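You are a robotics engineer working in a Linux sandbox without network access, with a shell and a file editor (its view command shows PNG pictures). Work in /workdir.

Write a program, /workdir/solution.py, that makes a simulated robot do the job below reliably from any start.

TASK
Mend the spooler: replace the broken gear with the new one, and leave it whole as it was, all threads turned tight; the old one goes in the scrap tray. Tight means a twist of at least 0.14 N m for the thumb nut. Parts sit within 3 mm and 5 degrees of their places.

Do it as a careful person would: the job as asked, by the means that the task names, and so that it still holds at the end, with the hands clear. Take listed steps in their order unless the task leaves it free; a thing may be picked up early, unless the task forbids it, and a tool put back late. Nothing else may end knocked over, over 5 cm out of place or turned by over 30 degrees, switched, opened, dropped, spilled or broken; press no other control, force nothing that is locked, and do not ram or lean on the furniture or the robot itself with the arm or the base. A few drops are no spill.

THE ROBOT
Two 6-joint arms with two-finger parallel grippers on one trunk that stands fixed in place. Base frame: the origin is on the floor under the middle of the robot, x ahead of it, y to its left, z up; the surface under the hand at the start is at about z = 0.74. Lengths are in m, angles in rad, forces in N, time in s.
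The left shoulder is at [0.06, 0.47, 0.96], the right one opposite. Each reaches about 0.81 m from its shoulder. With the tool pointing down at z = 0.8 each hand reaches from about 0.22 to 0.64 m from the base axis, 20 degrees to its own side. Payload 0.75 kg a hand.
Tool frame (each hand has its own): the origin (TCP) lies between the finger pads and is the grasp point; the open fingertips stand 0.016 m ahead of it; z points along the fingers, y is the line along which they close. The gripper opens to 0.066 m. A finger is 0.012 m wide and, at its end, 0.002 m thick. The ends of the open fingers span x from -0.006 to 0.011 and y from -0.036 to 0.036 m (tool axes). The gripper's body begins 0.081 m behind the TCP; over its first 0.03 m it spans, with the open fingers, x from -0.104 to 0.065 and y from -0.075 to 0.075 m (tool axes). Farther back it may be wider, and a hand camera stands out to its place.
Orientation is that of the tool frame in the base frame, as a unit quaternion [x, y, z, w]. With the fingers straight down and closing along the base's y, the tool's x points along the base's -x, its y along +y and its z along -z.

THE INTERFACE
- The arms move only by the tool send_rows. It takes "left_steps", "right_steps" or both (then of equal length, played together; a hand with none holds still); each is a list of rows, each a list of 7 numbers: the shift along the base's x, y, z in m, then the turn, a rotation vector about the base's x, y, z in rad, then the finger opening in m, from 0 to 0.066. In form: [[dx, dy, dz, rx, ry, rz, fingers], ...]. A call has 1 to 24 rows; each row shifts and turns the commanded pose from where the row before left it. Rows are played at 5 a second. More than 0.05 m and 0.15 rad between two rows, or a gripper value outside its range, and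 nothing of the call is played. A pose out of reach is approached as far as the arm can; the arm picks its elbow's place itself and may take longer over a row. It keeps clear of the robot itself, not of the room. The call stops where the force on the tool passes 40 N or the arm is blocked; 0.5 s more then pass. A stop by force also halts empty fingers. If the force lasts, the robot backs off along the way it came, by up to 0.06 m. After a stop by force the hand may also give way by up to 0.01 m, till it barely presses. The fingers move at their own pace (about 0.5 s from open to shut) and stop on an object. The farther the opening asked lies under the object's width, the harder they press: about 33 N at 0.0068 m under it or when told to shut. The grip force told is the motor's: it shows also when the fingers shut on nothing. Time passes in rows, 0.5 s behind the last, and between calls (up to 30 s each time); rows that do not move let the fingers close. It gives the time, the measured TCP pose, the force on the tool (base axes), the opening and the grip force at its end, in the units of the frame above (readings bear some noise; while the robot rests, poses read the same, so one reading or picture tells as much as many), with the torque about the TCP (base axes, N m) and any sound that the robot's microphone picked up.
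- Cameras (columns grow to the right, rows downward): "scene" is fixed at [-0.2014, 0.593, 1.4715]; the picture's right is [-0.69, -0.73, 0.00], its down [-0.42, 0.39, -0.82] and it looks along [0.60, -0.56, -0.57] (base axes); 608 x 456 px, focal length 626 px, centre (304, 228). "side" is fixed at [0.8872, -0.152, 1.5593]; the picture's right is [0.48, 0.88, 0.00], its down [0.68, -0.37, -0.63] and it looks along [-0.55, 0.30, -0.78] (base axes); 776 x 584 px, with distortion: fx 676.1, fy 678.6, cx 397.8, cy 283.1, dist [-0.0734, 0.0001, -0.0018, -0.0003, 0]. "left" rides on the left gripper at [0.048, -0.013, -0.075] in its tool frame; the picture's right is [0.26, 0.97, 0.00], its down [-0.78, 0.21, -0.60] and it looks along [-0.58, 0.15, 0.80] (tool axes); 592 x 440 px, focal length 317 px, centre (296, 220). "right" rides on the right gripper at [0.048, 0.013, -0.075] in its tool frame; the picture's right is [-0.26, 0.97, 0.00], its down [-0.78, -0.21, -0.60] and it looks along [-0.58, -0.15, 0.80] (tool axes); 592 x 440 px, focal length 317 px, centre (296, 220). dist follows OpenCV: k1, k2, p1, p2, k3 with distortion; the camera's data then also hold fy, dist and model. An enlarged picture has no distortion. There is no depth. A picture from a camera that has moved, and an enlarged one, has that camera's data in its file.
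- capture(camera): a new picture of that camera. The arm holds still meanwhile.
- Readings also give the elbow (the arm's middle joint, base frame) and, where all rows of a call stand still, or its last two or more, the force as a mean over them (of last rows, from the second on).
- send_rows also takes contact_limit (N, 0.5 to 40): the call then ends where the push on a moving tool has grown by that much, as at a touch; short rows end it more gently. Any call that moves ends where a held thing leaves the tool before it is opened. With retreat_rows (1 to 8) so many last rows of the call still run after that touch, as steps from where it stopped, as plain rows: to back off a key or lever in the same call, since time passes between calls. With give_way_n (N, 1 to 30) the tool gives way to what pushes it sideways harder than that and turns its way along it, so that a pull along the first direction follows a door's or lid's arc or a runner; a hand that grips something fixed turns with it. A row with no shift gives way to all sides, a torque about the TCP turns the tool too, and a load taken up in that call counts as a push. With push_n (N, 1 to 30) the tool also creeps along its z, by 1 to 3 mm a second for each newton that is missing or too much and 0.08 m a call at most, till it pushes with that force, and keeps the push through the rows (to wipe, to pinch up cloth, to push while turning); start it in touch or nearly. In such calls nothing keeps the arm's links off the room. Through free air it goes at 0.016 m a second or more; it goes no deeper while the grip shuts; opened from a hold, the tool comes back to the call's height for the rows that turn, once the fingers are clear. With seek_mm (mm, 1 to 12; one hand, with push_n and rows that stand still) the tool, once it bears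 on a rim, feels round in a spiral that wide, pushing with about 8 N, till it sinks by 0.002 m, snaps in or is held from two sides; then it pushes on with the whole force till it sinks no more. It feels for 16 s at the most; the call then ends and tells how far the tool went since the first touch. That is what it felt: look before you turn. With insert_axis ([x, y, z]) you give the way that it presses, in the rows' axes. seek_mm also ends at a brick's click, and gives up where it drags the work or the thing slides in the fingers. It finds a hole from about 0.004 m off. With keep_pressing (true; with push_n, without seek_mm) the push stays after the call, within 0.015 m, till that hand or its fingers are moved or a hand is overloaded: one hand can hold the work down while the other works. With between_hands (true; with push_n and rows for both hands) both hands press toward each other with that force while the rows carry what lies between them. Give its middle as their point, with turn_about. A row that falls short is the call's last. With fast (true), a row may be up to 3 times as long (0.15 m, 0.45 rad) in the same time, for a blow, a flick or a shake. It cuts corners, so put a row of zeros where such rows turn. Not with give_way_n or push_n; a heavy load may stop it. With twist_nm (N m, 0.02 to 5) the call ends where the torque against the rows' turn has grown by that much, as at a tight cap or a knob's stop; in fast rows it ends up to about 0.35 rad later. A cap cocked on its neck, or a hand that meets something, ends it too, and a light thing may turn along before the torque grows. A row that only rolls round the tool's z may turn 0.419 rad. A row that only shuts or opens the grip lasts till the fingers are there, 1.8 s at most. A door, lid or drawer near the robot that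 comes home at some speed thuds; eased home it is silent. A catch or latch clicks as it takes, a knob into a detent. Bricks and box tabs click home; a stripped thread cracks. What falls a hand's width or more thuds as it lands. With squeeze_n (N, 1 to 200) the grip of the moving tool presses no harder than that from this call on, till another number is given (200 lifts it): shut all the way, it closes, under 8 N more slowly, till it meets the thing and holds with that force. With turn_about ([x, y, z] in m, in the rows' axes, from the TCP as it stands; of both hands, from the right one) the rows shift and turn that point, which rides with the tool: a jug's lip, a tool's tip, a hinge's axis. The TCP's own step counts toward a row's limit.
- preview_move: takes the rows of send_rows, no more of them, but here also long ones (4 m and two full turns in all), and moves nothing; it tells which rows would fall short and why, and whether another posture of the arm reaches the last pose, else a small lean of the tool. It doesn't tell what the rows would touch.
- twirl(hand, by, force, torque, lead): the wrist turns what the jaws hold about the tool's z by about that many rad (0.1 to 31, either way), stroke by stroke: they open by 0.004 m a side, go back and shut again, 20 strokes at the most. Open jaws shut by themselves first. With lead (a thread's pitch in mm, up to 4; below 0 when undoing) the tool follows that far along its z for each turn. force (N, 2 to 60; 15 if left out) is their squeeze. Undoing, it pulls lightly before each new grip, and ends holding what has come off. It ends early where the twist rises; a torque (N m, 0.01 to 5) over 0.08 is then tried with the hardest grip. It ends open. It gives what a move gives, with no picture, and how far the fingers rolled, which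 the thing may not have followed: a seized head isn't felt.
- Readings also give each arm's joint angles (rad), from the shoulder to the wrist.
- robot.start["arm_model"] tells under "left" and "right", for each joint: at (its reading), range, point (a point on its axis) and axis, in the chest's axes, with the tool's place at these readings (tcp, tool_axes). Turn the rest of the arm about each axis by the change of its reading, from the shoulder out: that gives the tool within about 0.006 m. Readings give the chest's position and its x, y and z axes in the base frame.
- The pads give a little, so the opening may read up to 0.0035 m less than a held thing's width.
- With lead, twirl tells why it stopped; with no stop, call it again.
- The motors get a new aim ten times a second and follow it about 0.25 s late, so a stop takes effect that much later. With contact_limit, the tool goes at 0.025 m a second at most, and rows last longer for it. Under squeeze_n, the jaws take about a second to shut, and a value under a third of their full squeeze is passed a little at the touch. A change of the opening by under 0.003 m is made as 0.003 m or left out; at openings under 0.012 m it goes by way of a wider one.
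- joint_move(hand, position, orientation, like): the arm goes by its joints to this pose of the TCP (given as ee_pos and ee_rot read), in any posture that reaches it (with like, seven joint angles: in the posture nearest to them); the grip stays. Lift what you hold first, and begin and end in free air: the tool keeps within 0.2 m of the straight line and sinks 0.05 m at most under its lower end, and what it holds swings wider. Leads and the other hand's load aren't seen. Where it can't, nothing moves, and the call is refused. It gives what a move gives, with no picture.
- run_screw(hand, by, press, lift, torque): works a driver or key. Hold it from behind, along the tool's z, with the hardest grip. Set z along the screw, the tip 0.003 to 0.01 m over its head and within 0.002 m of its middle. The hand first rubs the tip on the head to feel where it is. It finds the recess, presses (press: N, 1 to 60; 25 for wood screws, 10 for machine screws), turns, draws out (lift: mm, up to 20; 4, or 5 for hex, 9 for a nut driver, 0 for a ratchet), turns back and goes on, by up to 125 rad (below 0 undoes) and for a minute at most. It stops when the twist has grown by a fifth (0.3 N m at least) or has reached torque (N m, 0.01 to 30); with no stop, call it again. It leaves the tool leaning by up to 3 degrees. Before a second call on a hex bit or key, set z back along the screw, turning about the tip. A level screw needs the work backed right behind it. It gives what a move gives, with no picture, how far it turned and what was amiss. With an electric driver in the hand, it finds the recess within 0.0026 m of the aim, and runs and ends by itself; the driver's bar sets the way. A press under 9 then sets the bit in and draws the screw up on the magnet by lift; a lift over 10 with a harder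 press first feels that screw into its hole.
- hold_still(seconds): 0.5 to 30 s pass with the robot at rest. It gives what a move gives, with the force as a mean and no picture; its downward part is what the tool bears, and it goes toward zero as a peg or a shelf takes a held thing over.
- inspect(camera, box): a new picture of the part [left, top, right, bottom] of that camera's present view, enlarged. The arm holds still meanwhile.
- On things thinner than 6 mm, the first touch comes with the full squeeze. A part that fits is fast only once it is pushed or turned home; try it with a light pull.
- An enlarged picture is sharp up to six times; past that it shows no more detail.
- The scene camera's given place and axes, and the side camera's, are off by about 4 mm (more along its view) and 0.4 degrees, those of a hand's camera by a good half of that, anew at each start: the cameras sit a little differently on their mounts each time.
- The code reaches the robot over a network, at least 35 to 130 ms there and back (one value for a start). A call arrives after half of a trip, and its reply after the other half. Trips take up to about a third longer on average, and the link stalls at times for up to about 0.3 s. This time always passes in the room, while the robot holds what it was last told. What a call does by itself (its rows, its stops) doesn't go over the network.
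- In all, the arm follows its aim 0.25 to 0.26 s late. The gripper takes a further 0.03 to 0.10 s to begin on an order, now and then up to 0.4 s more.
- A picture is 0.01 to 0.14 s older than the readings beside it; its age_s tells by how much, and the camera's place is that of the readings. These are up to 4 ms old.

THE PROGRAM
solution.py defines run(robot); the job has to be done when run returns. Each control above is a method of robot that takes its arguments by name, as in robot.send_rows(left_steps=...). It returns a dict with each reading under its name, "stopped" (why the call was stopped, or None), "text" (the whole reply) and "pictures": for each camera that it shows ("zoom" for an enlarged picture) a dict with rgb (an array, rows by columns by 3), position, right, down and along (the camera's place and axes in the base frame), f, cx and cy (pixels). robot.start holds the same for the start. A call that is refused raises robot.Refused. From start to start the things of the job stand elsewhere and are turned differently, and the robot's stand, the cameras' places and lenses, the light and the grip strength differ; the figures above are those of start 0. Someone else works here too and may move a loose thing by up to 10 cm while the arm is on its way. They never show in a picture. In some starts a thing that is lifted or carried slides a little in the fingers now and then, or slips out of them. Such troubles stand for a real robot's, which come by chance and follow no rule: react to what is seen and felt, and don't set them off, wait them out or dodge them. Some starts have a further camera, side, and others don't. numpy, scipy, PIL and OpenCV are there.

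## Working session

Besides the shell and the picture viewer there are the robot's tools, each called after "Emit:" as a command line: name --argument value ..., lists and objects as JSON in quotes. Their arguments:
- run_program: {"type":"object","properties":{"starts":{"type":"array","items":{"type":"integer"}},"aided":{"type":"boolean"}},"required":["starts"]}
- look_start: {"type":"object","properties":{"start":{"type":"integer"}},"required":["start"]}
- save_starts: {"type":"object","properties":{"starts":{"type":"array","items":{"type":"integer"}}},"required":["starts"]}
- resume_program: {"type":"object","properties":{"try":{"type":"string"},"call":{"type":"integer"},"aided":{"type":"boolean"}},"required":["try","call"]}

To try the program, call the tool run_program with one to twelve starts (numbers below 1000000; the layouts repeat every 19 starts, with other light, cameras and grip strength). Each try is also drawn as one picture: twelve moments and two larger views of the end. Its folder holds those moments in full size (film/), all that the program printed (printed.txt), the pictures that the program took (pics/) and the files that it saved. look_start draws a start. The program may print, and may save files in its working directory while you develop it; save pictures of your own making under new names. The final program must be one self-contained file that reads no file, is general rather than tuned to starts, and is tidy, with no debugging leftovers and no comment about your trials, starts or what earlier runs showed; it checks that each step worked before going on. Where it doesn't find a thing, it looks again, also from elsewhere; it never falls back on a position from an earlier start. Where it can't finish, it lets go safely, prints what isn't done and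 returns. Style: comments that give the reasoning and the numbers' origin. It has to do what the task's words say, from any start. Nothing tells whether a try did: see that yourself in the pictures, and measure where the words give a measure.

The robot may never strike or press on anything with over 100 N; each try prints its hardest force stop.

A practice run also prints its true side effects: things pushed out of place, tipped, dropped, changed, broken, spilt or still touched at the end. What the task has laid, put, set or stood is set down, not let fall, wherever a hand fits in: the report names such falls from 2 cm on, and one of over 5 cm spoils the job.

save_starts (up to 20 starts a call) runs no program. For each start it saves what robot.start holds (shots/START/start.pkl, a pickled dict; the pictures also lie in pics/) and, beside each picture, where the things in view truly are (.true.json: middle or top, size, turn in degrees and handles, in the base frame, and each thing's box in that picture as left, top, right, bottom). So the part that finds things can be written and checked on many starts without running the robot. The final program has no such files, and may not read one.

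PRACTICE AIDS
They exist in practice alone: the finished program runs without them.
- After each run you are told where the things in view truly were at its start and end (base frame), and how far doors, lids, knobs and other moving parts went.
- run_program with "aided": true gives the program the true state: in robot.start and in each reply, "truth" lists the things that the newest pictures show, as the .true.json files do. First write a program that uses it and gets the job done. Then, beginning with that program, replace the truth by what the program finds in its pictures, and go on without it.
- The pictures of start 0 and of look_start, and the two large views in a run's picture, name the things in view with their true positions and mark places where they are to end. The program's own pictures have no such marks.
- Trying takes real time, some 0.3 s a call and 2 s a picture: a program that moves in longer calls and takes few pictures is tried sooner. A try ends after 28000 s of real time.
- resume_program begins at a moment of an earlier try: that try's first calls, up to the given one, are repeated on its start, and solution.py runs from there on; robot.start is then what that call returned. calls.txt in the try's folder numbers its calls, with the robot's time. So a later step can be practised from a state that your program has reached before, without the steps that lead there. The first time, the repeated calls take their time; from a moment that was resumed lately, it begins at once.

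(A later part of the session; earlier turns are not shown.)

```bash
cd /workdir && cat src/f_bench.py src/g_plan.py
```

```text
# ---------------------------------------------------------------- what is known of the bench

# How far a thing may be from its noted pose: along and about x, y, z (mm, degrees).
HINGED = (0.15, 0.15, 0.15, 0.3, 0.3, 2)     # the two gears that stay
SEATED = (0.3, 0.3, 0.4, 0.6, 0.6, 1.5)      # a bore has about 0.3 mm of play
THREADED = (0.3, 0.3, 2, 0.6, 0.6, 1.5)
LYING = (15, 15, 0.3, 0.7, 0.7, 8)
FREE = (4, 4, 4, 4, 4, 6)
HELD = (2.5, 0.5, 2.5, 1, 5, 3)              # in the tool's axes: the pads fix y, and little else


def doubt_from(slack, axes):
    return doubt_of(np.multiply(slack[:3], MM), np.multiply(slack[3:], DEG), axes)


class Thing:
    """T is its pose in the bench frame, or None while it is lost or held."""

    def __init__(self, name, mesh, T=None, slack=SEATED, spacing=3 * MM):
        self.name, self.mesh, self.T, self.slack = name, mesh, T, slack
        self.dots = mesh.dots(spacing)
        self.middle = (mesh.low + mesh.high) / 2
        self.radius = norm(mesh.high - mesh.low) / 2
        self.last = T             # where it was last known to be
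        self.haunts = []          # poses, with their slack, that it may have dropped into
        self.rest = np.eye(4)     # how it lies on the table
        self.period = 2 * np.pi   # the turn after which it looks the same; 0 for a round thing

    def turns(self):
        """Turns to try in a search: a step moves the rim by about 8 mm, or a third of a tooth."""
        count = max(3, int(self.period * self.radius / (8 * MM))) if self.period else 1
        return np.arange(count) * self.period / count


class Part(Thing):
    """A thing that is taken in hand. All figures in mm:
    hold     the point in it that lies between the pads, and depth how far down the fingers that is;
             the fingertips then stay 1 to 2 mm clear of what the part lies on
    width    what the gripper reads on it; opening is the width for coming and going
    engaged  over what height it sits on its pins or shaft"""

    def __init__(self, name, mesh, seat, hold, depth, width, opening, engaged, period=2 * np.pi,
                 headings=range(0, 360, 15), leans=(0, 6, 12, 18, 24, 30, -6, -12, -18, -24, -30), pad=3):
        super().__init__(name, mesh, seat)
        self.seat, self.period, self.hold = seat, period, np.multiply(hold, MM)
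        self.width, self.opening, self.engaged = width * MM, opening * MM, engaged * MM
        self.grip = None    # its pose in the tool frame while it is held
        # Tool poses in the part's frame. A fingertip is 10 mm wide and its middle lies 3 mm off
        # the tool's axis (pad); leaning lowers one of its corners, so the grip rises to match.
        self.grips = [facing(self.hold + 5 * MM * abs(np.sin(lean * DEG)) * UP, heading * DEG, lean * DEG)
                      @ shift(-pad * MM, 0, -depth * MM) for heading in headings for lean in leans]


class Bench:
    """The spooler's pose B, the things round it, and the hands' errors. A Kalman filter holds
    B and, for each hand, six joint offsets and a small rest that fades as the hand moves on."""

    REST = np.repeat([0.6 * MM, 0.2 * DEG], 3) ** 2

    def __init__(self, robot):
        self.robot = robot
        self.hands = [Hand(robot, "left"), Hand(robot, "right")]
        self.B = shift(z=0.74)
        self.P = np.zeros((30, 30))
        self.P[:6, :6] = np.diag(np.array([0.03, 0.03, 0.004, 0.1 * DEG, 0.1 * DEG, 5 * DEG]) ** 2)
        for hand, slot in zip(self.hands, (6, 18)):
            hand.joint_slots, hand.rest_slots = slice(slot, slot + 6), slice(slot + 6, slot + 12)
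            hand.looked_from = hand.tool
            # The task tells of 2 to 6 degrees at the fingertips, but only some millimetres.
            J = hand.chain.forward(hand.q)[1][:3]
            self.P[hand.joint_slots, hand.joint_slots] = np.linalg.inv(
                np.diag((np.array([1, 1, 1.5, 3, 3, 3]) * DEG) ** -2) + J.T @ J / (5 * MM) ** 2)
            self.P[hand.rest_slots, hand.rest_slots] = np.diag(self.REST)

        stubs = np.where(np.isin(np.arange(22), [20, 21, 0, 1, 9, 10, 11, 12, 13]), -1.3, 2.05)
        axle, as_gear = shift(z=16 * MM), dict(hold=(0, 0, 6), depth=12, width=42, opening=60, engaged=29)
        self.plate = Thing("spooler", plate(), np.eye(4))
        self.wheels = [Thing("crank gear", wheel(36, 10), shift(y=CRANK_Y * MM) @ axle, HINGED),
                       Thing("spindle gear", wheel(16, 8), shift(y=SPINDLE_Y * MM) @ axle, HINGED)]
        self.old = Part("broken gear", idler("grey", stubs), axle, **as_gear)
        self.new = Part("new gear", idler("orange"), axle, period=PITCH, **as_gear)
        self.cover = Part("cover", cover(), shift(z=30 * MM), (0, 14, 3), 14.2, 33, 50, 20, headings=(90, 270))
        # The nut is turned by rolling the tool, so it is held upright and on the tool's axis.
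        self.nut = Part("thumb nut", nut(), shift(z=36 * MM), (0, 0, 8.4), 10.6, 20, 36, 9, 0, leans=[0], pad=0)
        self.crank = Part("crank", crank(), shift(0, CRANK_Y * MM, 38 * MM), (0, 0, 12), 10, 21, 44, 12,
                          headings=(80, 90, 100, 260, 270, 280))
        self.cone = Part("cone", cone(), shift(0, SPINDLE_Y * MM, 38 * MM), (0, 0, 80), 8, 28.5, 50, 12, 0)
        # The crank's arm outweighs its hub: it tips over the hub's edge till the arm's end is down.
        self.crank.rest = shift(y=10.8 * MM) @ spin(x=-18.5 * DEG) @ shift(y=-10.8 * MM)
        self.tray = Thing("scrap tray", tray(), None, LYING, 4 * MM)
        self.leaflet = Thing("leaflet", leaflet(), None, LYING, 10 * MM)
        self.tray.period, self.new.T, self.new.last = np.pi, None, None
        self.things = [self.tray, self.new, self.old, self.cover, self.nut, self.crank, self.cone, *self.wheels]

    def place(self, thing):
        """A thing's pose in the base frame."""
        return self.B @ thing.T

    def placed(self, *without):
        """The things whose poses on the bench are known."""
        return [t for t in (self.plate, self.leaflet, *self.things) if t.T is not None and t not in without]

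    def assembly(self):
        """One mesh of the spooler's opaque parts, as far as it is put together."""
        return joined([t.mesh.moved(t.T) for t in self.placed() if t.slack in (SEATED, HINGED) and t.mesh.opaque])

    @staticmethod
    def own_fingers(hand):
        return [(fingers(hand.width) + knuckles(hand.width)).moved(inv(hand.mount))]

    @staticmethod
    def find_mount(hand):
        """Each camera sits a few mm off its told place; its own fingers show by how much."""
        view, T = hand.picture(), inv(hand.mount)
        guess = Guess(fingers(hand.width), inv(hand.told_mount), doubt_of(3 * MM, 0.3 * DEG), start=T)
        fit([view], [guess], [knuckles(hand.width).moved(T)], -T[:3, 2], (16, 8, 4, 2, 2))
        hand.mount = inv(guess.T)
        return guess.support > 0.5

    def expectation(self, hand):
        """How the filter's state nudges the spooler's pose in this hand's camera."""
        moved, rest = gap(hand.tool, hand.looked_from), hand.rest_slots
        keep = np.exp(-norm(moved[:3]) / 0.1 - norm(moved[3:]) / 0.8)
        hand.looked_from, hand.local = hand.tool, hand.local * keep
        self.P[rest] *= keep
        self.P[:, rest] *= keep
        self.P[rest, rest] += np.diag(self.REST) * (1 - 0.9 * keep ** 2)
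        H = np.zeros((6, 30))
        H[:, :6] = np.kron(np.eye(2), hand.camera[:3, :3].T)
        H[:, rest] = -H[:, :6] @ lever(self.B[:3, 3] - hand.tool[:3, 3])
        H[:, hand.joint_slots] = H[:, rest] @ hand.chain.forward(hand.q + hand.zero)[1]
        return H

    def learn(self, H, guess):
        S = H @ self.P @ H.T
        gain = self.P @ H.T @ np.linalg.inv(S)
        step = gain @ gap(guess.T, guess.prior)
        self.P -= gain @ (S - guess.covariance) @ gain.T
        self.B = nudged(self.B, step[:6])
        for hand in self.hands:
            hand.zero = hand.zero + step[hand.joint_slots]
            hand.local = hand.local + step[hand.rest_slots]

    def expected(self, hand, H):
        """A guess for each thing, in this hand's camera."""
        T0, tool = inv(hand.camera) @ self.B, inv(hand.mount)
        guesses = {self.plate: Guess(self.plate.mesh, T0, np.linalg.inv(H @ self.P @ H.T))}
        for thing in self.placed(self.plate, self.leaflet):
            guesses[thing] = Guess(thing.mesh, T0 @ thing.T, doubt_from(thing.slack, T0[:3, :3]), True)
        if hand.held:    # the pads centre it, and it pivots between them
            part = hand.held
            T = tool @ shift(y=-apply(part.grip, part.hold)[1]) @ part.grip
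            to_pads = lever(T[:3, :3] @ part.hold)
            guesses[part] = Guess(part.mesh, T, to_pads.T @ doubt_from(HELD, tool[:3, :3]) @ to_pads)
        return guesses

    def other_starts(self, hand, view, guesses, thing, around, reach):
        """Other poses to start a fit from, where this thing may be too far off for it to catch."""
        guess, up = guesses[thing], guesses[self.plate].prior[:3, 2]
        now = {t: g.T for t, g in guesses.items()}
        if thing is self.plate:
            T = search(view, self.assembly(), guess.prior, reach, around, up, np.array([-4, 0, 4]) * DEG)
            return [{t: T @ inv(guess.prior) @ g.prior if g.rides or g is guess else g.T for t, g in guesses.items()}]
        if thing is hand.held:
            pivot = shift(*apply(guess.prior, thing.hold)) @ pose(hand.mount[:3, :3].T)
            starts = [pivot @ spin(y=angle * DEG) @ inv(pivot) @ guess.prior for angle in (-14, 0, 14)]
        elif thing.slack in (LYING, FREE):
            starts = [guess.prior @ spin(z=k * PITCH / 3) for k in ((-1, 0, 1) if thing.period else [0])]
        else:
            return []
        around = around + [g.mesh.moved(g.T) for g in guesses.values() if g is not guess]
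        starts = [search(view, thing.mesh, T, reach, around, up) for T in starts]
        if thing is self.cover:    # its long edges fit wherever it is along its length
            starts += [guess.T @ shift(y=y * MM) for y in (-12, -8, -4, 4, 8, 12)]
        return [{**now, thing: T} for T in starts]

    def look(self, hand, focus=None, reach=0):
        """Take a picture, fit all that should show in it and learn from that. A small thing in
        focus is also taken enlarged; or, with reach, it is sought within that many pixels.
        Tells whether the thing in focus (else the spooler) was seen."""
        focus = focus or self.plate
        self.views = views = [hand.picture()]
        H = self.expectation(hand)
        expected = self.expected(hand, H)
        T0, around = expected[self.plate].T, self.own_fingers(hand)
        if self.leaflet.T is not None:
            around.append(self.leaflet.mesh.moved(T0 @ self.leaflet.T))
        middle = apply(expected[focus].T, focus.middle)
        if focus.radius < 0.04 and not reach and views[0].holds(views[0].project(middle)):
            half = np.array([1.35, 1]) * min(0.8 * focus.radius / middle[2] * views[0].f + 20, 180)
            centre = np.clip(views[0].project(middle), half, views[0].size - half)
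            views.append(hand.picture([int(v) for v in (*(centre - half), *(centre + half))]))

        def fitted(starts):
            trial = {t: Guess(g.mesh, g.prior, g.doubt, g.rides, starts.get(t)) for t, g in expected.items()}
            fit(views, list(trial.values()), around, T0[:3, 2], (10, 6, 4, 2, 2))
            return trial

        guesses = fitted({})
        for thing in dict.fromkeys([self.plate, focus]):
            doubtful = guesses[thing].shown > 60 and guesses[thing].support < (0.65 if thing is self.cover else 0.4)
            if doubtful or (reach and thing is focus):
                for starts in self.other_starts(hand, views[0], guesses, thing, around, max(reach, 30)):
                    guesses = max(guesses, fitted(starts), key=lambda fits: sum(g.count for g in fits.values()))
        self.guesses = guesses
        standing = [g for t, g in guesses.items() if t is not hand.held]
        if sum(g.count for g in standing) > 0.3 * sum(g.shown for g in standing):
            self.learn(H, guesses[self.plate])
        T0 = inv(hand.camera) @ self.B
        for thing, guess in guesses.items():
            if guess.seen and thing is hand.held:
                thing.grip = hand.mount @ guess.T
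            elif guess.seen and thing is not self.plate:    # take over what its place leaves loose
                loose = np.array(thing.slack) * [1, 1, 1, 1, 1, thing.period > 0] >= 2
                thing.T = thing.last = nudged(thing.T, gap(inv(T0) @ guess.T, thing.T) * loose)
            elif thing.slack == LYING and thing is not hand.held and guess.shown > 100 and guess.support < 0.15:
                thing.T = None    # it should have shown well: someone has moved it
        return guesses[focus].seen


# ---------------------------------------------------------------- choosing grips, places and ways

def bulk(width):
    """Boxes (low and high corners) that hold the +y half of the gripper, in the tool frame:
    four lengths of a finger, then the rail, the camera, the housing opposite it and the wrist."""
    finger = np.array([[(-4, 0, 10), (10, 4, 16.5)], [(-8, 0, 0), (12, 8, 10)],
                       [(-14, 0, -20), (16, 18, 0)], [(-22, 0, -70), (28, 32, -20)]]) * MM + (0, width / 2, 0)
    body = np.array([[(-35, 0, -100), (35, 77, -62)], [(30, 0, -100), (66, 25, -65)],
                     [(-106, 0, -150), (-30, 28, -85)], [(-45, 0, -230), (45, 45, -100)]]) * MM
    return np.r_[finger, body]


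def distance_to(boxes, points):
    points, boxes = np.float32(points), np.float32(boxes)
    outside = (np.maximum(np.maximum(low - points, points - high), 0) for low, high in boxes)
    return np.sqrt(min(np.einsum("ij,ij->i", d, d).min(initial=1) for d in outside))


def clearance(T, width, dots, part=None):
    """The least distance from these dots to the gripper at the pose T, and to the part it holds."""
    dots = apply(inv(T), dots)
    dots = dots[(abs(dots[:, :2]) < 0.14).all(1) & (dots[:, 2] < 0.13)]
    least = distance_to(bulk(width), np.c_[dots[:, 0], abs(dots[:, 1]), dots[:, 2]])
    if part:
        least = min(least, distance_to([(part.mesh.low, part.mesh.high)], apply(inv(part.grip), dots)))
    return least


def strain(hand, T):
    """A cost for tool poses: 1 for a lean of 15 degrees, and 1 for an arm that is 5 cm beyond its
    easy range. It rises steeply toward a straight elbow, where the arm is hard to steer.
    Other things being equal, the camera is to look away from the shoulder."""
    stretch = hand.stretch(T)
    cost = (np.maximum(abs(stretch - 0.41) - 0.11, 0) / 0.05) ** 2 + (np.maximum(stretch - 0.585, 0) / 0.007) ** 2
    cost += (1 + T[..., 2, 2]) / (1 - np.cos(15 * DEG))
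    cost += 0.2 * (1 + (unit(T[..., :2, 3] - hand.shoulder[:2]) * T[..., :2, 0]).sum(-1))
    return np.where(stretch < 0.608, cost, np.inf)


class Planner(Bench):
    # The robot keeps its hands out of this space over its own stand, as preview_move shows.
    STAND = block(60, -600, 600, 740, 826, "black").dots(10 * MM) + (0.113, 0, 0)

    def __init__(self, robot):
        super().__init__(robot)
        self.bare = None    # which cells of the chart are bare table
        self.active = None  # the hand that is out of its waiting place

    def obstacles(self, *without):
        return np.concatenate([self.STAND] + [apply(self.place(t), t.dots) for t in self.placed(*without)])

    @staticmethod
    def crowding(hand, T, width, dots):
        """A cost for coming within 12 mm of something that stands higher than the fingertips,
        and for a wrist at its limits."""
        least = clearance(T, width, dots[dots[:, 2] > apply(T, (3 * MM, 0, 16.5 * MM))[2] - 0.5 * MM])
        if least < 1.5 * MM:
            return np.inf
        q = hand.posture(T)
        if abs(q[5]) > 2.85 or abs(q[3]) > 1.1 or not 0.25 < q[4] < 2.1:
            return np.inf
        return (max(12 * MM - least, 0) / (5 * MM)) ** 2

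    def plan(self, part, targets, costs):
        """The easiest hand, grip and target (bench frame) for taking the part there, or None.
        Options are tried in the order of their cheap costs, till none can beat the best."""
        dots, holder = self.obstacles(part), [hand for hand in self.hands if hand.held is part]
        grips = [inv(part.grip)] if holder else part.grips
        options, taking = [], {}
        for hand in holder or self.hands:
            for k, grip in enumerate(grips):
                rough = costs + strain(hand, self.B @ targets @ grip)
                if not holder:
                    rough += strain(hand, self.place(part) @ grip) + 0.3 * (hand is not self.active)
                options += [(rough[j], hand, k, j) for j in np.argsort(rough)[:300 if holder else 24]]
        best, choice = np.inf, None
        for rough, hand, k, j in sorted(options, key=lambda option: option[0]):
            if rough > best - 0.2 or rough == np.inf:
                break
            if (hand, k) not in taking:
                taking[hand, k] = 0 if holder else self.crowding(hand, self.place(part) @ grips[k], part.opening, dots)
            cost = rough + taking[hand, k]
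            if cost < best:
                cost += self.crowding(hand, self.B @ targets[j] @ grips[k], part.opening, dots)
            if cost < best:
                best, choice = cost, (hand, grips[k], targets[j])
        return choice

    def parking(self, part, onward):
        """Poses on bare table for a part, and their costs. It is bound for the point onward."""
        def room(free):
            return cv2.distanceTransform(np.uint8(free), cv2.DIST_L2, 5) * Chart.CELL

        def cells(points):
            return np.rint(points[:, :2] / Chart.CELL).astype(int)

        untaken = np.ones_like(self.bare)
        for thing in self.placed(part, self.leaflet):
            taken = cells(apply(self.place(thing), thing.dots) - (*Chart.GRID[0, 0], 0))
            untaken[tuple(np.clip(taken, 0, np.subtract(untaken.shape, 1)).T)] = False
        spots = np.dstack([Chart.GRID, np.full(untaken.shape, self.B[2, 3])])[::4, ::4]
        # One and the same hand has to reach the spot and, later, the point onward.
        reach = np.min([sum((np.maximum(norm(p - hand.shoulder + 0.22 * UP) - 0.5, 0) / 0.05) ** 2
                            for p in (spots, onward)) for hand in self.hands], 0)
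        base = reach + 2 * norm(spots - onward) + np.maximum(0.28 - spots[..., 0], 0) / 0.02
        berth = 30 * MM + 0.9 * part.mesh.high[2]    # the gripper widens upward at about 45 degrees
        targets, costs = [], []
        for turn in np.array([0, 45, -45, 90, -90]) * DEG:
            lying, kernel = spin(z=turn) @ part.rest, np.zeros((61, 61), np.uint8)
            kernel[tuple(cells(apply(pose(self.B[:3, :3]) @ lying, part.dots)).T + 30)] = 1
            edge, near = (cv2.erode(room(free), kernel)[::4, ::4] for free in (self.bare, untaken))
            good = (edge > 15 * MM) & (near > 20 * MM)
            crowded = 6 * np.maximum(1 - near / berth, 0) ** 2 + 3 * np.maximum(1 - edge / 0.06, 0) ** 2
            targets += [shift(x, y) @ lying for x, y, _ in apply(inv(self.B), spots[good])]
            costs += list((base + crowded)[good] + 0.3 * abs(turn))
        return np.reshape(targets, (-1, 4, 4)), np.array(costs)

    def travel(self, hand, goal, width=None):
        """Up, across and down to the goal, no higher than needed to keep 15 mm clear."""
        if self.active not in (hand, None):
            self.withdraw(self.active)
        self.active = hand
        start, goal, dots = hand.tool, hand.within_reach(goal), self.obstacles()
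        wide = max(hand.width, width or 0)
        lowest = max(start[2, 3], goal[2, 3])
        for height in np.arange(lowest, max(lowest + 0.01, self.B[2, 3] + 0.34), 0.015):
            rise, over = (hand.within_reach(raised(T, height - T[2, 3])) for T in (start, goal))
            first, last = hand.angles(rise), hand.posture(over)
            count = int(max(abs(last - first).max() / 0.12, norm(gap(over, rise)[:3]) / 0.03)) + 1
            path = np.linspace(first, last, count + 1)
            poses = [hand.chain.forward(q + hand.zero)[0] for q in path]
            if all(T[2, 3] > height - 0.03 and clearance(T, wide, dots, hand.held) > 15 * MM for T in poses):
                break
        if height > start[2, 3] + 2 * MM:
            hand.go(rise, pace=0.02)
        hand.follow(path[1:], rest=1, width=width)
        if height > goal[2, 3] + 2 * MM:
            hand.go(goal, pace=0.015, rest=1)

    def withdraw(self, hand):
        """To the waiting place: before its own shoulder, where the other arm never comes."""
        self.active = hand
        self.travel(hand, facing(hand.shoulder * (1, 1, 0) + (0.2, 0, self.B[2, 3] + 0.28), 0))
        self.active = None

    def viewpoint(self, hand, point, distance, turn=0.0):
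        """A tool pose from which the point shows just above the fingertips in the picture."""
        heading = np.arctan2(*(point - hand.shoulder)[1::-1]) + turn
        for lean in np.arange(10, 61, 5) * DEG:
            T = facing(point, heading, lean) @ shift(x=0.15 * distance, z=-distance)
            if hand.stretch(T) < 0.58:
                break
        dots = self.obstacles()
        while clearance(T, OPEN, dots, hand.held) < 20 * MM:
            T = raised(T, 10 * MM)
        return T
```

```bash
cd /workdir && head -c 29000 src/h_job.py
```

```text
# ---------------------------------------------------------------- finding things

class Unfinished(Exception):
    """The job cannot be carried on."""


class Scout(Planner):
    # Places for looking over the table with the left hand, mirrored for the right: x, y, lean.
    # The fingers hide half of a picture, so it takes several to cover all that a hand can reach.
    STATIONS = ((0.30, 0.12, 10), (0.30, 0.10, -15), (0.32, 0.32, -15), (0.34, 0.30, 10))

    def station(self, hand, number, turn):
        x, y, lean = self.STATIONS[number]
        side = np.sign(hand.shoulder[1])
        return facing((x, side * y, self.B[2, 3] + 0.33), side * turn, lean * DEG)

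    def begin(self):
        """Find the spooler, and by it the errors of both hands."""
        for hand in self.hands:
            hand.anchor(max(1.04 - hand.tool[2, 3], 10 * MM))
        for hand in self.hands:
            self.withdraw(hand)
        for hand in self.hands:
            for number in range(len(self.STATIONS)):
                self.travel(hand, self.station(hand, number, 0))
                if self.find_mount(hand):
                    break
            else:
                raise Unfinished(f"the {hand.side} camera does not show its fingers")
        self.find_spooler()
        for hand in self.hands:
            seen = 0
            for turn in np.array([0, 45, -45, 20, -20]) * DEG:
                if seen < 3:
                    self.travel(hand, self.viewpoint(hand, self.B[:3, 3] + 0.02 * UP, 0.19, turn))
                    seen += self.look(hand, reach=30 if seen else 70)
            if not seen:
                raise Retry(f"the {hand.side} camera does not show the spooler")
        return True

    def find_spooler(self):
        for turn in np.array([0, -30, 30]) * DEG:
            for hand in self.hands[::-1]:    # each by itself: their errors differ and are not known yet
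                shots = []
                for number in range(len(self.STATIONS)):
                    self.travel(hand, self.station(hand, number, turn))
                    shots.append((hand.picture(), hand.camera, self.own_fingers(hand)))
                    score, B = Chart(shots, self.B[2, 3]).find(self.assembly(), np.arange(0, 360, 6) * DEG, 20)
                    if score > 0.28:
                        self.B = B
                        return
        raise Unfinished("the spooler was not found")

    def shot(self, hand, T):
        self.travel(hand, T, None if hand.held else OPEN)
        self.look(hand)
        held = [hand.held.mesh.moved(inv(hand.mount) @ hand.held.grip)] if hand.held else []
        return self.views[0], hand.camera, self.own_fingers(hand) + held

    def chart(self, shots):
        """The table in these shots, with all that is known on it blanked out."""
        return Chart([(view, camera, hiding + [t.mesh.moved(inv(camera) @ self.place(t)) for t in self.placed()])
                      for view, camera, hiding in shots], self.B[2, 3])

    def lost(self):
        return [t for t in self.things if t.T is None and all(t is not hand.held for hand in self.hands)]

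    def nearest_hand(self, point):
        return min(self.hands, key=lambda hand: norm(point - hand.shoulder) - 0.1 * (hand is self.active))

    def inspect(self, thing, hand=None):
        """Go and look at a thing, from a second side if need be. Tells whether it is there."""
        T, point = thing.T, apply(self.place(thing), thing.middle)
        hand = hand or self.nearest_hand(point)
        for turn in (0, 50 * DEG):
            self.travel(hand, self.viewpoint(hand, point, 0.08 + thing.radius, turn), None if hand.held else OPEN)
            if self.look(hand, thing, 40):
                return True
            thing.T = T
        thing.T = None
        return False

    def pick_out(self, thing, shots):
        """Seek a lost thing in these shots, and make sure of it from nearby."""
        score, T = self.chart(shots).find(thing.mesh.moved(thing.rest), thing.turns(), 6)
        if score > 0.3:
            T = inv(self.B) @ T
            thing.T, thing.slack = shift(*T[:2, 3]) @ spin(z=yaw_of(T)) @ thing.rest, LYING
        return score > 0.3 and self.inspect(thing)

    def find_leaflet(self, shots):
        """It is only in the way, so its colour is enough: paper, with table before and beside it."""
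        points, colours, _ = top_view([leaflet(60)])
        beside = [(20 * MM, y * MM, 0) for y in (-250, -230, 230, 250)] * 4
        before = [(-12 * MM, y * MM, 0) for y in range(-200, 201, 12)]
        score, T = self.chart(shots).scan((points, colours, np.array(beside + before)),
                                          yaw_of(self.B) + np.arange(-40, 41, 2) * DEG)[0]
        if score > 0.3:
            self.leaflet.T = inv(self.B) @ T

    def find_lost(self):
        """Find all that is lost: first where it may have dropped back, then near where it was,
        then all over the table."""
        for thing in self.lost():
            for T, slack in thing.haunts:
                if thing.T is None and norm(gap(T, thing.last)[:2]) < 25 * MM:
                    thing.T, thing.slack = T, slack
                    self.inspect(thing)
            if thing.T is None and thing.last is not None:
                point = apply(self.B @ thing.last, thing.middle) * (1, 1, 0) + self.B[2, 3] * UP
                hand = self.nearest_hand(point)
                self.pick_out(thing, [self.shot(hand, self.viewpoint(hand, point, 0.25, turn * DEG))
                                      for turn in (0, 60, -60)])
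        for turn in np.array([0, -35, 35]) * DEG:
            if self.lost():
                hands = sorted(self.hands, key=lambda hand: hand is not self.active)
                shots = [self.shot(hand, self.station(hand, number, turn))
                         for hand in hands for number in range(len(self.STATIONS))]
                if self.bare is None:
                    self.find_leaflet(shots)
                    self.bare = self.chart(shots).bare()
                for thing in self.lost():
                    self.pick_out(thing, shots)
        if self.lost():
            raise Unfinished("not found: the " + ", the ".join(thing.name for thing in self.lost()))


# ---------------------------------------------------------------- the job

class Mechanic(Scout):
    STROKE = 2.6    # the roll joint ends at 3.05 rad either way
    LEAD = 1 * MM   # the nut has an M6 thread

    def persist(self, attempt):
        """Repeat an attempt till it tells of success. Whatever goes wrong, the next one starts
        from what is then seen and felt."""
        troubled = False
        for _ in range(12):
            try:
                if troubled:
                    self.recover()
                troubled = False
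                if attempt():
                    return
            except (Retry, self.robot.Refused) as trouble:
                print("Trying again:", trouble)
                troubled = True
        raise Unfinished("too many attempts have failed")

    def bring(self, part, aims, finish):
        """Take a part to one of the poses that aims() lists with their costs, and finish there."""
        self.find_lost()
        # Where no grip serves both ends, the part is set down between and taken anew.
        between = self.parking(part, apply(self.B, aims()[0][0][:3, 3]))
        if part.T is not None:
            choice = self.plan(part, *aims()) or self.plan(part, *between)
            if not choice:
                raise Unfinished(f"no grip reaches the {part.name}")
            self.pick(choice[0], part, choice[1])
            self.find_lost()
        choice = self.plan(part, *aims())
        if choice and finish(choice[0], part, choice[2]):
            return True
        if part.T is None:
            choice = self.plan(part, *between)
            if not choice:
                raise Unfinished(f"no place to set down the {part.name}")
            self.lay(choice[0], part, choice[2])
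        return False

    def recover(self):
        """Back off upward, letting go of what is not carried."""
        hand = self.active
        if hand is None:
            return
        if hand.lost_hold():
            part, hand.held = hand.held, None
            part.last = inv(self.B) @ hand.tool @ part.grip
        hand.relax()
        if not hand.held and hand.order == 0:
            hand.grip(hand.width + 14 * MM, squeeze_n=200)
        hand.go(hand.within_reach(raised(hand.tool, 30 * MM)), pace=6 * MM)
        hand.anchor(10 * MM)

    # -------- taking

    def pick(self, hand, part, grip):
        threaded = part is self.nut and part.slack != LYING
        self.reach_for(hand, part, self.nut_grip(hand, self.STROKE) if threaded else grip)
        if threaded:
            self.unscrew(hand)
        else:
            hand.held, part.T = part, None
        hand.go(raised(hand.tool, 8 * MM + (part.engaged if part.slack != LYING else 10 * MM)), pace=4 * MM)
        self.look(hand, part)

    def reach_for(self, hand, part, grip, squeeze=200):
        planned = part.T
        self.travel(hand, self.place(part) @ grip @ shift(z=-0.07), part.opening)
        self.sight(hand, part, 40)
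        if norm(gap(part.T, planned)[:3]) > 8 * MM:
            raise Retry(f"the {part.name} is not where it was")
        hand.go(raised(self.place(part) @ grip, 18 * MM), pace=0.015)
        hand.settle(raised(self.place(part) @ grip, 18 * MM), across=1.5 * MM, height=3 * MM)
        self.sight(hand, part)
        self.close_on(hand, part, self.place(part) @ grip, squeeze)

    def sight(self, hand, thing, reach=0):
        """Look at a thing that has to be there."""
        if not self.look(hand, thing, reach) and not (thing.T is not None and self.look(hand, thing, 40)):
            if thing.slack in (LYING, FREE):
                thing.T = None
                raise Retry(f"the {thing.name} is not where it was")
            if not self.guesses[self.plate].seen:
                raise Retry("the spooler does not show")

    def close_on(self, hand, part, T, squeeze):
        left = hand.advance(T, step=3 * MM)
        if left > 2.5 * MM:
            raise Retry(f"the fingers met something on the way to the {part.name}")
        T = raised(T, max(left, 0))
        hand.settle(T, across=1 * MM, height=1.2 * MM, tries=8)
        if norm(gap(T, hand.tool)[:3]) > 3 * MM:
            raise Retry(f"the fingers did not come to rest at the {part.name}")
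        hand.relax()
        hand.grip(0, squeeze_n=squeeze)
        part.grip, part.haunts = inv(hand.tool) @ self.place(part), [(part.T, part.slack)]
        if abs(hand.width - part.width) > 5 * MM:
            part.T = None
            raise Retry(f"the fingers missed the {part.name}")

    # -------- setting down

    def let_go(self, hand, part, T, slack):
        hand.held, part.T, part.last, part.slack = None, T, T, slack
        hand.grip(part.width + 14 * MM, squeeze_n=200)
        hand.relax()
        hand.go(hand.within_reach(raised(hand.tool, 28 * MM)), pace=5 * MM)

    def lay(self, hand, part, target):
        """Set the part down on the table, or in the tray."""
        def goal(height):
            return raised(self.B @ target @ inv(part.grip), height)

        self.travel(hand, goal(20 * MM))
        self.look(hand, part)
        hand.settle(goal(8 * MM), part.grip[:3, 3], across=2 * MM, height=3 * MM)
        # Heights away from the spooler are good to a few mm, so the table is felt for.
        if hand.advance(goal(-5 * MM), part.grip[:3, 3]) > 10 * MM:
            raise Retry(f"something lies where the {part.name} was to go")
        self.let_go(hand, part, target, LYING)
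        self.sight(hand, part, 30)
        return True

    def park(self, part):
        self.find_lost()
        if part.T is not None and part.slack == LYING:
            return True
        return self.bring(part, lambda: self.parking(part, self.B[:3, 3]), self.lay)

    def scrap(self, part):
        def in_tray():
            turns = np.arange(0, 360, 15) * DEG
            return np.array([self.tray.T @ shift(z=4 * MM) @ spin(z=turn) for turn in turns]), 0 * turns

        def lay_in(hand, _, target):
            planned = self.tray.T
            self.travel(hand, self.B @ target @ inv(part.grip) @ shift(z=-0.06))
            self.sight(hand, self.tray, 40)
            if norm(gap(self.tray.T, planned)[:3]) > 10 * MM:
                raise Retry("the tray is not where it was")
            self.lay(hand, part, self.tray.T @ inv(planned) @ target)
            return self.tray.T is not None and norm(gap(part.T, self.tray.T)[:2]) < 25 * MM

        done = self.bring(part, in_tray, lay_in)
        if done:
            self.things.remove(part)
        return done

    # -------- putting together

    def insert(self, hand, part, target, depth=0.0):
        """Lower the part onto its pins or shaft, till it is within depth of the target.
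        A bore catches from 1.3 mm off, about as far as friction scatters a small move. So the
        part is lowered gently, and where it meets a rim it is lifted and aimed anew."""
        def goal(height):
            return raised(self.B @ target @ inv(part.grip), height)

        self.travel(hand, goal(part.engaged + 10 * MM))
        part.haunts.append((target, THREADED if part is self.nut else FREE))
        left = part.engaged
        for peck in range(18):
            if peck % 3 == 0:
                self.look(hand, part)
                hand.settle(goal(left + 6 * MM), part.grip[:3, 3], height=2 * MM)
                self.look(hand, part)
            aside = shift(*(peck >= 4) * MM * np.array([np.cos(2.4 * peck), np.sin(2.4 * peck)]))
            hand.settle(aside @ goal(left + 4 * MM), part.grip[:3, 3], 0.6 * MM, 2 * MM, tries=3)
            left = hand.advance(aside @ goal(-1 * MM), part.grip[:3, 3]) - 1 * MM
            if left < depth + 2.5 * MM:
                return
            hand.go(goal(left + 5 * MM), pressing=True)
        raise Retry(f"the {part.name} does not go on")

    def sits(self, hand, part, target):
        """Judge by a fit that is free to find the part anywhere near."""
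        seen = self.look(hand, part)
        if part.T is None or not seen:
            return False
        off = gap(part.T, target)
        if norm(off[:3]) > 2 * MM or norm(off[3:5]) > 2.5 * DEG or (part is self.crank and abs(off[5]) > 3.5 * DEG):
            return False
        part.T, part.slack = target, SEATED
        return True

    def seat(self, hand, part, target):
        hand.snapped = False
        self.insert(hand, part, target)
        # Crank and cone snap onto their shafts at about 15 N; at 26 N the fingers slide on them.
        snaps = part in (self.crank, self.cone)
        hand.press(22 if snaps else 4, part.grip[:3, 3])
        hand.relax()
        self.let_go(hand, part, target, FREE)
        return self.sits(hand, part, target) and (hand.snapped or not snaps)

    def mount(self, part):
        turns = np.arange(22) * PITCH if part is self.new else np.arange(24) * 15 * DEG if part is self.nut else [0]
        targets = np.array([part.seat @ spin(z=turn) for turn in turns]), np.zeros(len(turns))
        self.find_lost()
        if part.T is not None and part.slack == THREADED:    # an earlier attempt has left it on its stud
            hand = self.plan(part, *targets)[0]
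            self.reach_for(hand, part, self.nut_grip(hand, -self.STROKE))
            return self.tighten(hand)
        return self.bring(part, lambda: targets, self.screw_on if part is self.nut else self.seat)

    # -------- the nut

    def nut_grip(self, hand, winding):
        T = self.place(self.nut)
        return inv(T) @ hand.wound(T @ self.nut.grips[0], winding)

    def nut_height(self, hand):
        """How far the nut is above its seat."""
        T = inv(self.B) @ hand.tool @ self.nut.grip if hand.held else self.nut.T
        return T[2, 3] - self.nut.seat[2, 3]

    def turn_nut(self, hand, angle):
        hand.roll(angle)
        self.nut.T = self.nut.last = raised(self.nut.T, -self.LEAD * angle / (2 * np.pi))

    def regrip(self, hand, winding, squeeze=200):
        """Let go of the nut on its stud, roll the wrist back and take it again. The arm may sink
        by some mm in a roll, so the fingertips are first lifted well clear of the cover."""
        nut = self.nut
        hand.relax()
        hand.grip(nut.opening, squeeze_n=200)
        above = raised(self.place(nut) @ self.nut_grip(hand, hand.winding(hand.q)), 7 * MM)
        hand.settle(above, across=2.5 * MM, height=2 * MM)
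        hand.relax()
        hand.roll(winding - hand.winding(hand.q))
        self.look(hand, nut)
        self.close_on(hand, nut, self.place(nut) @ self.nut_grip(hand, winding), squeeze)

    def unscrew(self, hand):
        nut = self.nut
        nut.slack = THREADED
        for stroke in range(16):
            if stroke:
                self.regrip(hand, self.STROKE)
            self.turn_nut(hand, -2 * self.STROKE)
            if self.nut_height(hand) > 5.9 * MM - 0.1 * MM * stroke:    # the thread lets go at about 6 mm
                # Pull lightly. The fingers may slide instead, so it is the picture that tells.
                hand.advance(raised(hand.tool, 5 * MM), way=1)
                hand.held, on_stud, nut.T = nut, nut.T, None
                if self.look(hand, nut) and self.nut_height(hand) > 8.5 * MM:
                    return
                hand.held, nut.T = None, on_stud
        raise Retry("the thumb nut does not come off")

    def screw_on(self, hand, nut, target):
        if norm(nut.grip[:2, 3]) > 2 * MM or lean_of(DOWN @ nut.grip) > 4 * DEG:
            return False    # it would wobble as the tool rolls: set it down and take it anew
        target = inv(self.B) @ hand.wound(self.B @ target @ inv(nut.grip), -self.STROKE) @ nut.grip
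        self.insert(hand, nut, target, 4.8 * MM)    # it rests 5 to 6 mm high on the thread's start
        nut.T, nut.slack, hand.held = raised(nut.seat, self.nut_height(hand)), THREADED, None
        return self.tighten(hand)

    def tighten(self, hand):
        """A stroke lowers the nut by 0.8 mm, and pictures give its height to 0.5 mm. So it is run
        down in whole strokes to 1.6 mm, and from there on with an eye on the twist."""
        nut, idle = self.nut, []
        for stroke in range(14):
            if stroke:
                self.regrip(hand, -self.STROKE)
            if self.nut_height(hand) > 4 * MM:
                hand.relax()
                hand.press(4, nut.grip[:3, 3])    # a light push lets the thread catch
            if self.nut_height(hand) > 1.6 * MM:
                for _ in range(4):
                    self.turn_nut(hand, self.STROKE / 2)
                    idle.append(hand.twist)
            elif self.turn_home(hand, np.median(idle or [0])):
                self.let_go(hand, nut, nut.T, THREADED)
                if self.look(hand, nut) and abs(self.nut_height(hand)) < 1.2 * MM:
                    nut.T, nut.slack = nut.seat, SEATED
                    return True
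                break
        nut.slack = SEATED    # so that the next attempt takes it off and starts it anew
        raise Retry("the thumb nut does not screw home")

    def turn_home(self, hand, idle):
        """One stroke in short pieces; tells whether the nut got tight. Once it bears, the twist
        grows by about 0.35 N m a radian. 0.14 N m is asked; the rest covers friction and the
        reading's noise of 0.03. A weak grip slips earlier, and then a longer mean has to do."""
        twists = [0] * 10
        while hand.winding(hand.q) < self.STROKE:
            self.turn_nut(hand, 0.05 if max(twists[-2:]) > 0.1 else 0.2)
            twists.append(idle - hand.twist)
            if np.mean(twists[-3:]) > 0.25 or np.mean(twists[-10:]) > 0.2:
                return True
        return False

    # -------- the whole

    def steps(self):
        """The leaflet's order backward as far as the gear, and forward again."""
        return ([("finding the spooler", self.begin)]
                + [(f"taking off the {part.name}", partial(self.park, part))
                   for part in (self.cone, self.crank, self.nut, self.cover)]
                + [("putting the broken gear in the scrap tray", partial(self.scrap, self.old))]
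                + [(f"putting on the {part.name}", partial(self.mount, part))
                   for part in (self.new, self.cover, self.nut, self.crank, self.cone)])


def run(robot):
    mechanic = Mechanic(robot)
    steps = mechanic.steps()
    while steps:
        mechanic.persist(steps[0][1])
        steps.pop(0)
    mechanic.withdraw(mechanic.active)
```

```bash
cd /workdir && cat dev/tail.py dev/mk.sh dev/sum.sh dev/l.sh dev/ev.sh dev/sh.py dev/dw.py dev/py; ls dev runs | head -120
```

```text
# ======================= development wrapper =======================
import pickle,time,traceback,os,re
np.set_printoptions(precision=1,suppress=True,linewidth=250)
U=np.array([1e3,1e3,1e3,57.3,57.3,57.3])
LOG=[None,None]
def log(*a):
    t='[%d] '%(LOG[1].n if LOG[1] else 0)+' '.join(str(x) for x in a)
    if LOG[0]: LOG[0].write(t+'\n');LOG[0].flush()
    else: print(t)
class Dev:
    def __init__(s,robot): s.r=robot;s.b=s.carried=None;s.n=0;s.pics=[];s.start=robot.start;s.Refused=robot.Refused;s.time=0;s.truth={t['name']:t for t in robot.start.get('truth',[])}
    def __getattr__(s,k):
        f=getattr(s.r,k)
        def g(**kw):
            s.n+=1;r=f(**kw);s.last=r;s.time=r.get('time_s',s.time)
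            if k in('capture','inspect'): s.pics.append(r['pictures'])
            for t in r.get('truth',[]):
                o=s.truth.get(t['name']);b=s.b;held=[TRUE.get(h.held.name,h.held.name) for h in b.hands if h.held] if b else []
                if held and t['name'] in held: s.carried=t['name']
                elif o and 'centre' in t and 'centre' in o and norm(np.subtract(o['centre'],t['centre']))>0.008 and (t['name']!=s.carried or t['tilt']>25): log('!! TRUTH moved',t['name'],o['centre'],'->',t['centre'],'yaw',t['yaw'],'tilt',t['tilt'])
                if not held and t['name']==s.carried: s.carried=None
            s.truth.update({t['name']:t for t in r.get('truth',[]) if 'centre' in t})
            if "out of reach" in r.get("text",""): log("!! short:",re.search("out of reach.*",r["text"])[0][:200])
            if r.get('stopped'): log('!! stopped:',r['stopped'][:200])
            if r.get('heard'): log('!! heard:',r['heard'])
            return r
        return g
def drawfit(view,guesses,gamma=0.8,text=''):
    im=np.ascontiguousarray(np.uint8(255*(view.rgb[...,::-1]/255.)**gamma))
    for g in guesses:
        for o in g.outlines:
            if o.view is not view: continue
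            _,px,_=o.placed(g.T)
            w=o.misses(g.T,1.5*view.blur)[1] if hasattr(o,'found') else np.ones(len(px))
            for p,v in list(zip(px,w))[::2]:
                cv2.circle(im,tuple(np.int32(p*16)),12,(0,255,0) if v>0.4 else (255,0,255),-1,cv2.LINE_AA,4)
    cv2.putText(im,text,(5,im.shape[0]-8),0,.55,(0,255,255),2)
    return im
def allthings(b): return [b.plate,b.leaflet,b.tray,b.new,b.old,b.cover,b.nut,b.crank,b.cone,*b.wheels]
def state(b):
    H=[{a:(v.__dict__ if a=='chain' else v.name if a=='held' and v else v) for a,v in h.__dict__.items() if a!='robot'} for h in b.hands]
    return dict(n=b.robot.n,B=b.B,P=b.P,H=H,bare=b.bare,active=b.active and b.active.side,names=[t.name for t in b.things],step=getattr(b,'step',-1),
                T=[{k:v for k,v in t.__dict__.items() if k in('T','grip','slack','last','haunts')} for t in allthings(b)])
def restore(robot,S):
    st=pickle.load(open('/workdir/shots/8/start.pkl','rb'));robot.start,keep=st,robot.start;b=Mechanic(robot);robot.start=keep
    robot.n,b.B,b.P,b.bare,b.step=S['n'],S['B'],S['P'],S['bare'],S['step']
    by={t.name:t for t in allthings(b)};b.things=[by[n] for n in S['names']]
    for t,v in zip(allthings(b),S['T']): t.__dict__.update(v)
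    for h,d in zip(b.hands,S['H']):
        if h.side==S['active']: b.active=h
        for a,v in d.items():
            if a=='chain': h.chain.__dict__.update(v)
            elif a=='held' and v: h.held=by[v]
            else: setattr(h,a,v)
    return b
TRUE={'cone':'winding cone','crank':'spooler crank','cover':'gear cover'}
def tru(b,t):
    x=b.robot.truth.get(TRUE.get(t.name,t.name));return x and '%s y%s t%s'%(x['centre'],x['yaw'],x['tilt'])
def wrapm(cls,name):
    def deco(f):
        old=getattr(cls,name);setattr(cls,name,lambda s,*a,**k:f(old,s,*a,**k))
    return deco
def short(t): return {'spooler':'plate','crank gear':'W1','spindle gear':'W2','broken gear':'old','new gear':'new','thumb nut':'nut','scrap tray':'tray'}.get(t.name,t.name)
@wrapm(Bench,'look')
def _(old,b,h,focus=None,reach=0):
    S=pickle.dumps(state(b));b.robot.pics=[];t0=time.process_time();seen=old(b,h,focus,reach);n=b.robot.n;G=b.guesses;p=G[b.plate];f=focus or b.plate
    if LOG[0]: pickle.dump((S,b.robot.pics,h.side,focus and focus.name,reach),open('look%04d.pkl'%n,'wb'))
    g=G[f];R=np.kron(np.eye(2),(h.mount if h.held is f else inv(p.T))[:3,:3])
    log('look',h.side[0],short(f),'OK' if seen else 'NOT SEEN','%.1fs'%(time.process_time()-t0),'dP',gap(p.T,p.prior)*U,' '.join('%s %.2f/%d'%(short(t),x.support,x.count) for t,x in G.items() if x.shown>30),
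        *(['| d',R@gap(g.T,g.prior if h.held is f else p.T@inv(p.prior)@g.prior)*U] if focus else []),*(['inhand',apply(f.grip,f.hold)*1e3] if h.held is f else []))
    if LOG[0]:
        for k,v in enumerate(b.views): cv2.imwrite('f%04d_%d.jpg'%(n,k),drawfit(v,G.values(),text=f'{n} {h.side} {short(f)}'))
    return seen
@wrapm(Hand,'advance')
def _(old,h,goal,point=(0,0,0),**k):
    tr=[(h.miss(goal,point),h.force)];of=h.follow
    def fo(*a,**kk): of(*a,**kk);tr.append((h.miss(goal,point),h.force))
    h.follow=fo
    try: left=old(h,goal,point,**k)
    finally: del h.follow
    log('advance left %.1f'%(left*1e3),'xy',tr[-1][0][:2]*1e3,'z/F',' '.join('%.1f/%.0f'%(-m[2]*1e3,f[2]) for m,f in tr));return left
MOVES=[]
@wrapm(Hand,'follow')
def _(old,h,path,rest=0,pressing=False,**k):
    d=dict(n=h.robot.n,side=h.side,held=h.held and h.held.name,q0=h.q,a0=h.aimed(),bias=h.bias,path=np.array(path[-3:]),rows=len(path),rest=rest,pressing=pressing,F0=h.force)
    old(h,path,rest,pressing,**k);d.update(q1=h.q,a1=h.aimed(),F1=h.force,J=h.chain.forward(h.q)[1]);MOVES.append(d)
@wrapm(Hand,'settle')
def _(old,h,goal,point=(0,0,0),*a,**k):
    n=h.robot.n;old(h,goal,point,*a,**k);log('  settle',h.robot.n-n,h.miss(goal,point)*U)
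@wrapm(Hand,'press')
def _(old,h,force,point):
    n=h.robot.n;f=h.force[2];z=h.tool[2,3];os_=h.send;tr=[];T0=h.tool
    def se(*a,**k):
        os_(*a,**k);tr.append('%.1f/%.0f'%((h.tool[2,3]-z)*1e3,h.force[2]))
        if 0: log('    ',h.force,(h.aimed()-h.q)*1e3,gap(h.tool,T0)*U,'tau',h.chain.forward(h.q)[1].T@np.r_[h.force,h.robot.last[h.side+'_wrist_torque']],'w %.1f'%(h.width*1e3))
    h.send=se
    try: r=old(h,force,point)
    finally: del h.send
    log('press F %.1f ->'%f,*tr,'snapped',h.snapped);return r
@wrapm(Hand,'roll')
def _(old,h,a):
    T=h.tool;old(h,a);log('  roll %.2f twist %.2f lag %.3f w %.1f'%(a,h.twist,h.winding(h.aimed())-h.winding(h.q),h.width*1e3),'drift',gap(h.tool,T)[:3]*1e3,'F',h.force)
@wrapm(Hand,'grip')
def _(old,h,w,**k):
    old(h,w,**k)
    if w==0: log('grip w %.1f'%(h.width*1e3),'force',h.robot.last.get(h.side+'_grasp_force'),k)
def descr(T):
    return '%s hd %.0f lean %.0f'%(np.round(T[:3,3]*1e3).astype(int),yaw_of(T@DOWN)/DEG,lean_of(T@DOWN)/DEG)
@wrapm(Planner,'plan')
def _(old,b,part,targets,costs):
    t0=time.process_time();c=old(b,part,targets,costs)
    if c:
        h,g,T=c;d=b.obstacles(part);ends=([b.place(part)@g] if part.T is not None else [])+[b.B@T@g]
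        log('plan',short(part),h.side,' -> '.join('%s s%.3f c%.0f'%(descr(e),h.stretch(e),1e3*clearance(e,part.opening,d[d[:,2]>apply(e,[.003,0,.0165])[2]-.0005])) for e in ends),'%.1fs'%(time.process_time()-t0))
    else: log('plan',short(part),'NONE %.1fs'%(time.process_time()-t0))
    return c
@wrapm(Planner,'travel')
def _(old,b,h,goal,width=None):
    n=b.robot.n;old(b,h,goal,width);log('travel',h.side[0],descr(goal),'calls',b.robot.n-n,'miss',gap(h.within_reach(goal),h.tool)*U)
@wrapm(Chart,'find')
def _(old,c,*a):
    sc,T=old(c,*a);log('find %.2f'%sc,np.round(T[:2,3]*1e3),'%.0f'%(yaw_of(T)/DEG));return sc,T
@wrapm(Scout,'find_leaflet')
def _(old,b,shots):
    old(b,shots);log('leaflet',b.leaflet.T is not None and (apply(b.place(b.leaflet),[.0965,0,0])*1e3,yaw_of(b.place(b.leaflet))/DEG-90),tru(b,b.leaflet))
    if LOG[0]: cv2.imwrite('bare.png',np.uint8(np.clip(b.chart(shots).likeness(Chart.TABLE,0,.2)*170+85,0,255))[::-1,::-1])
@wrapm(Mechanic,'sits')
def _(old,b,h,part,target):
    r=old(b,h,part,target);g=b.guesses[part];log('sits',short(part),r,gap(inv(b.guesses[b.plate].T)@g.T,target)*U,tru(b,part));return r
@wrapm(Mechanic,'recover')
def _(old,b):
    log('!! RECOVER');old(b)
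class Fake:
    Refused=Exception
    def __init__(s,pics): s.p=list(pics);s.start={}
    def capture(s,**k): return dict(pictures=s.p.pop(0))
    inspect=capture
def replay(path):
    S,pics,side,focus,reach=pickle.load(open(path,'rb'));b=restore(Dev(Fake(pics)),pickle.loads(S));h=b.hands[side=='right']
    return b,h,focus and [t for t in allthings(b) if t.name==focus][0],reach
_print=print
def print(*a,**k):
    _print(*a,**k)
    if LOG[0]: log('!! PRINT',*a)
def run(robot):
    robot=Dev(robot);LOG[:]=open('log.txt','w'),robot;t0=time.time();c0=time.process_time()
    try:
        if RESUME: b=restore(robot,pickle.load(open(RESUME,'rb')))
        else: b=Mechanic(robot);b.persist(b.begin);b.step=0;log('B',b.B[:3,3]*1e3,yaw_of(b.B)/DEG,tru(b,b.nut),'zero',[h.zero/DEG for h in b.hands])
        steps=b.steps()[1:];robot.b=b
        for k in range(b.step,STOP):
            b.step=k;pickle.dump(state(b),open('mark%d.pkl'%k,'wb'));log('=== STEP',k,steps[k][0],'t',robot.time)
            b.persist(steps[k][1])
        b.withdraw(b.active);print('DONE')
    except Exception as e:
        log(traceback.format_exc());print('FAILED',repr(e))
    pickle.dump(MOVES,open('moves.pkl','wb'))
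    print('calls',robot.n,'sim %.0f real %.0f cpu %.0f'%(robot.time,time.time()-t0,time.process_time()-c0))
#!/bin/bash
# usage: mk.sh [STOP] [RESUME]
cd /workdir; (cat src/*.py dev/tail.py; echo "STOP=${1:-10}"; if [ -n "$2" ]; then echo "RESUME='/workdir/runs/$2'"; else echo "RESUME=None"; fi) > solution.py; python3 -c "import ast;ast.parse(open('solution.py').read())"; python3 -m pyflakes solution.py 2>/dev/null | grep -v "unused\|redefin" | head
#!/bin/bash
# usage: sum.sh RUN [starts]: events of each try
r=$(printf %03d $1); shift
for d in ${@:-$(ls -d /workdir/runs/${r}_start* | sed 's/.*start//' | sort -n)}; do echo -n "--- $d: "; grep -a "!! \|=== STEP" /workdir/runs/${r}_start$d/log.txt | grep -v "RECOVER\|heard: \(pop\|snap\)$\|PRINT Trying again: the [a-z]* arm stopped" | sed 's/=== STEP \([0-9]\).*/S\1/; s/!! //; s/PRINT //; s/Trying again: //; s/stopped: stopped in row [0-9]* //; s/; the commanded.*//; s/(the readings.*//' | cut -c1-120 | tr '\n' ';' | cut -c1-${W:-1100}; echo; done
#!/bin/bash
W=400 /workdir/dev/lg.sh "$@" | sed 's/dP \[[^]]*\]//; s/ \(W[12]\) [0-9./]*//g; s/; the commanded pose is now the measured one//; s/  */ /g; s/\[ /[/g; s/ \]/]/g; s/ [0-9.]*s / /' | grep "^\[" | grep -v "${X:-zzz}" | cut -c1-${W:-190}
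#!/bin/bash
# usage: ev.sh RUN START PATTERN BEFORE AFTER [nth]
f=/workdir/runs/$(printf %03d $1)_start$2/log.txt
grep -v "settle" $f | sed 's/dP \[[^]]*\]//; s/ \(W[12]\|tray\) [0-9./]*//g; s/; the commanded pose is now the measured one//; s/  */ /g' > /tmp/ev.txt
n=$(grep -n -- "$3" /tmp/ev.txt | sed -n "${6:-1}p" | cut -d: -f1)
sed -n "$((n-$4)),$((n+$5))p" /tmp/ev.txt | cut -c1-${W:-190}
import sys,glob,cv2
from plot import grid
run=sorted(glob.glob('/workdir/runs/'+sys.argv[1]+'*'))[-1]
fs=sorted(glob.glob(run+'/f*.jpg'))
if len(sys.argv)>2:
    lo,hi=int(sys.argv[2]),int(sys.argv[3]);fs=[f for f in fs if lo<=int(f.split('/')[-1][1:5])<=hi]
fs=fs[:12]
grid([cv2.imread(f) for f in fs],3 if len(fs)<=9 else 4,'/tmp/v.png');print(len(fs))
import glob,os
os.chdir('/tmp')
for f in sorted(glob.glob('/workdir/src/*.py'))+['/workdir/dev/tail.py']:
    exec(compile(open(f).read(),f,'exec'))
from plot import panel,grid
def R(n,s=None): return sorted(glob.glob('/workdir/runs/%03d_start%s'%(n,'*' if s is None else s)))[-1]+'/'
#!/bin/bash
PYTHONPATH=$PYTHONPATH:/workdir/dev exec python3 "$@"
dev:
XN.pkl
build.sh
cal2.pkl
dv.py
dw.py
ev.sh
exp1.py
exp10.py
exp11.py
exp12.py
exp13.py
exp14.py
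exp15.py
exp16.py
exp2.py
exp3.py
exp4.py
exp5.py
exp6.py
exp7.py
exp8.py
exp9.py
fing.pkl
k009.pkl
kin.py
kin2.py
l.sh
lg.sh
lib0.py
lib1.py
lib2.py
mk.sh
models.py
models_old.py
plot.py
py
rect.py
sh.py
sum.sh
tail.py
truths.py

runs:
002_start3
003_start0
004_start1
004_start13
005_start1
006_start1
006_start20
007_start8
008_start1
008_start14
008_start15
008_start4
009_start16
009_start2
009_start27
009_start31
009_start4
009_start8
010_start16
010_start4
010_start8
011_start8
012_start8
013_start8
014_start8
015_start1
015_start3
016_start1
016_start3
017_start8
018_start8
019_start0
020_start8
021_start8
022_start8
023_start8
024_start8
025_start1
025_start3
026_start1
027_start1
028_start8
029_start8
030_start8
031_start8
032_start8
033_start8
034_start1
034_start12
034_start13
034_start15
034_start16
034_start17
034_start18
034_start3
034_start4
034_start5
034_start8
034_start9
035_start4
035_start8
036_start4
036_start8
037_start4
037_start8
038_start4
038_start8
039_start8
040_start8
041_start0
041_start1
041_start12
041_start13
041_start15
041_start16
041_start18
```

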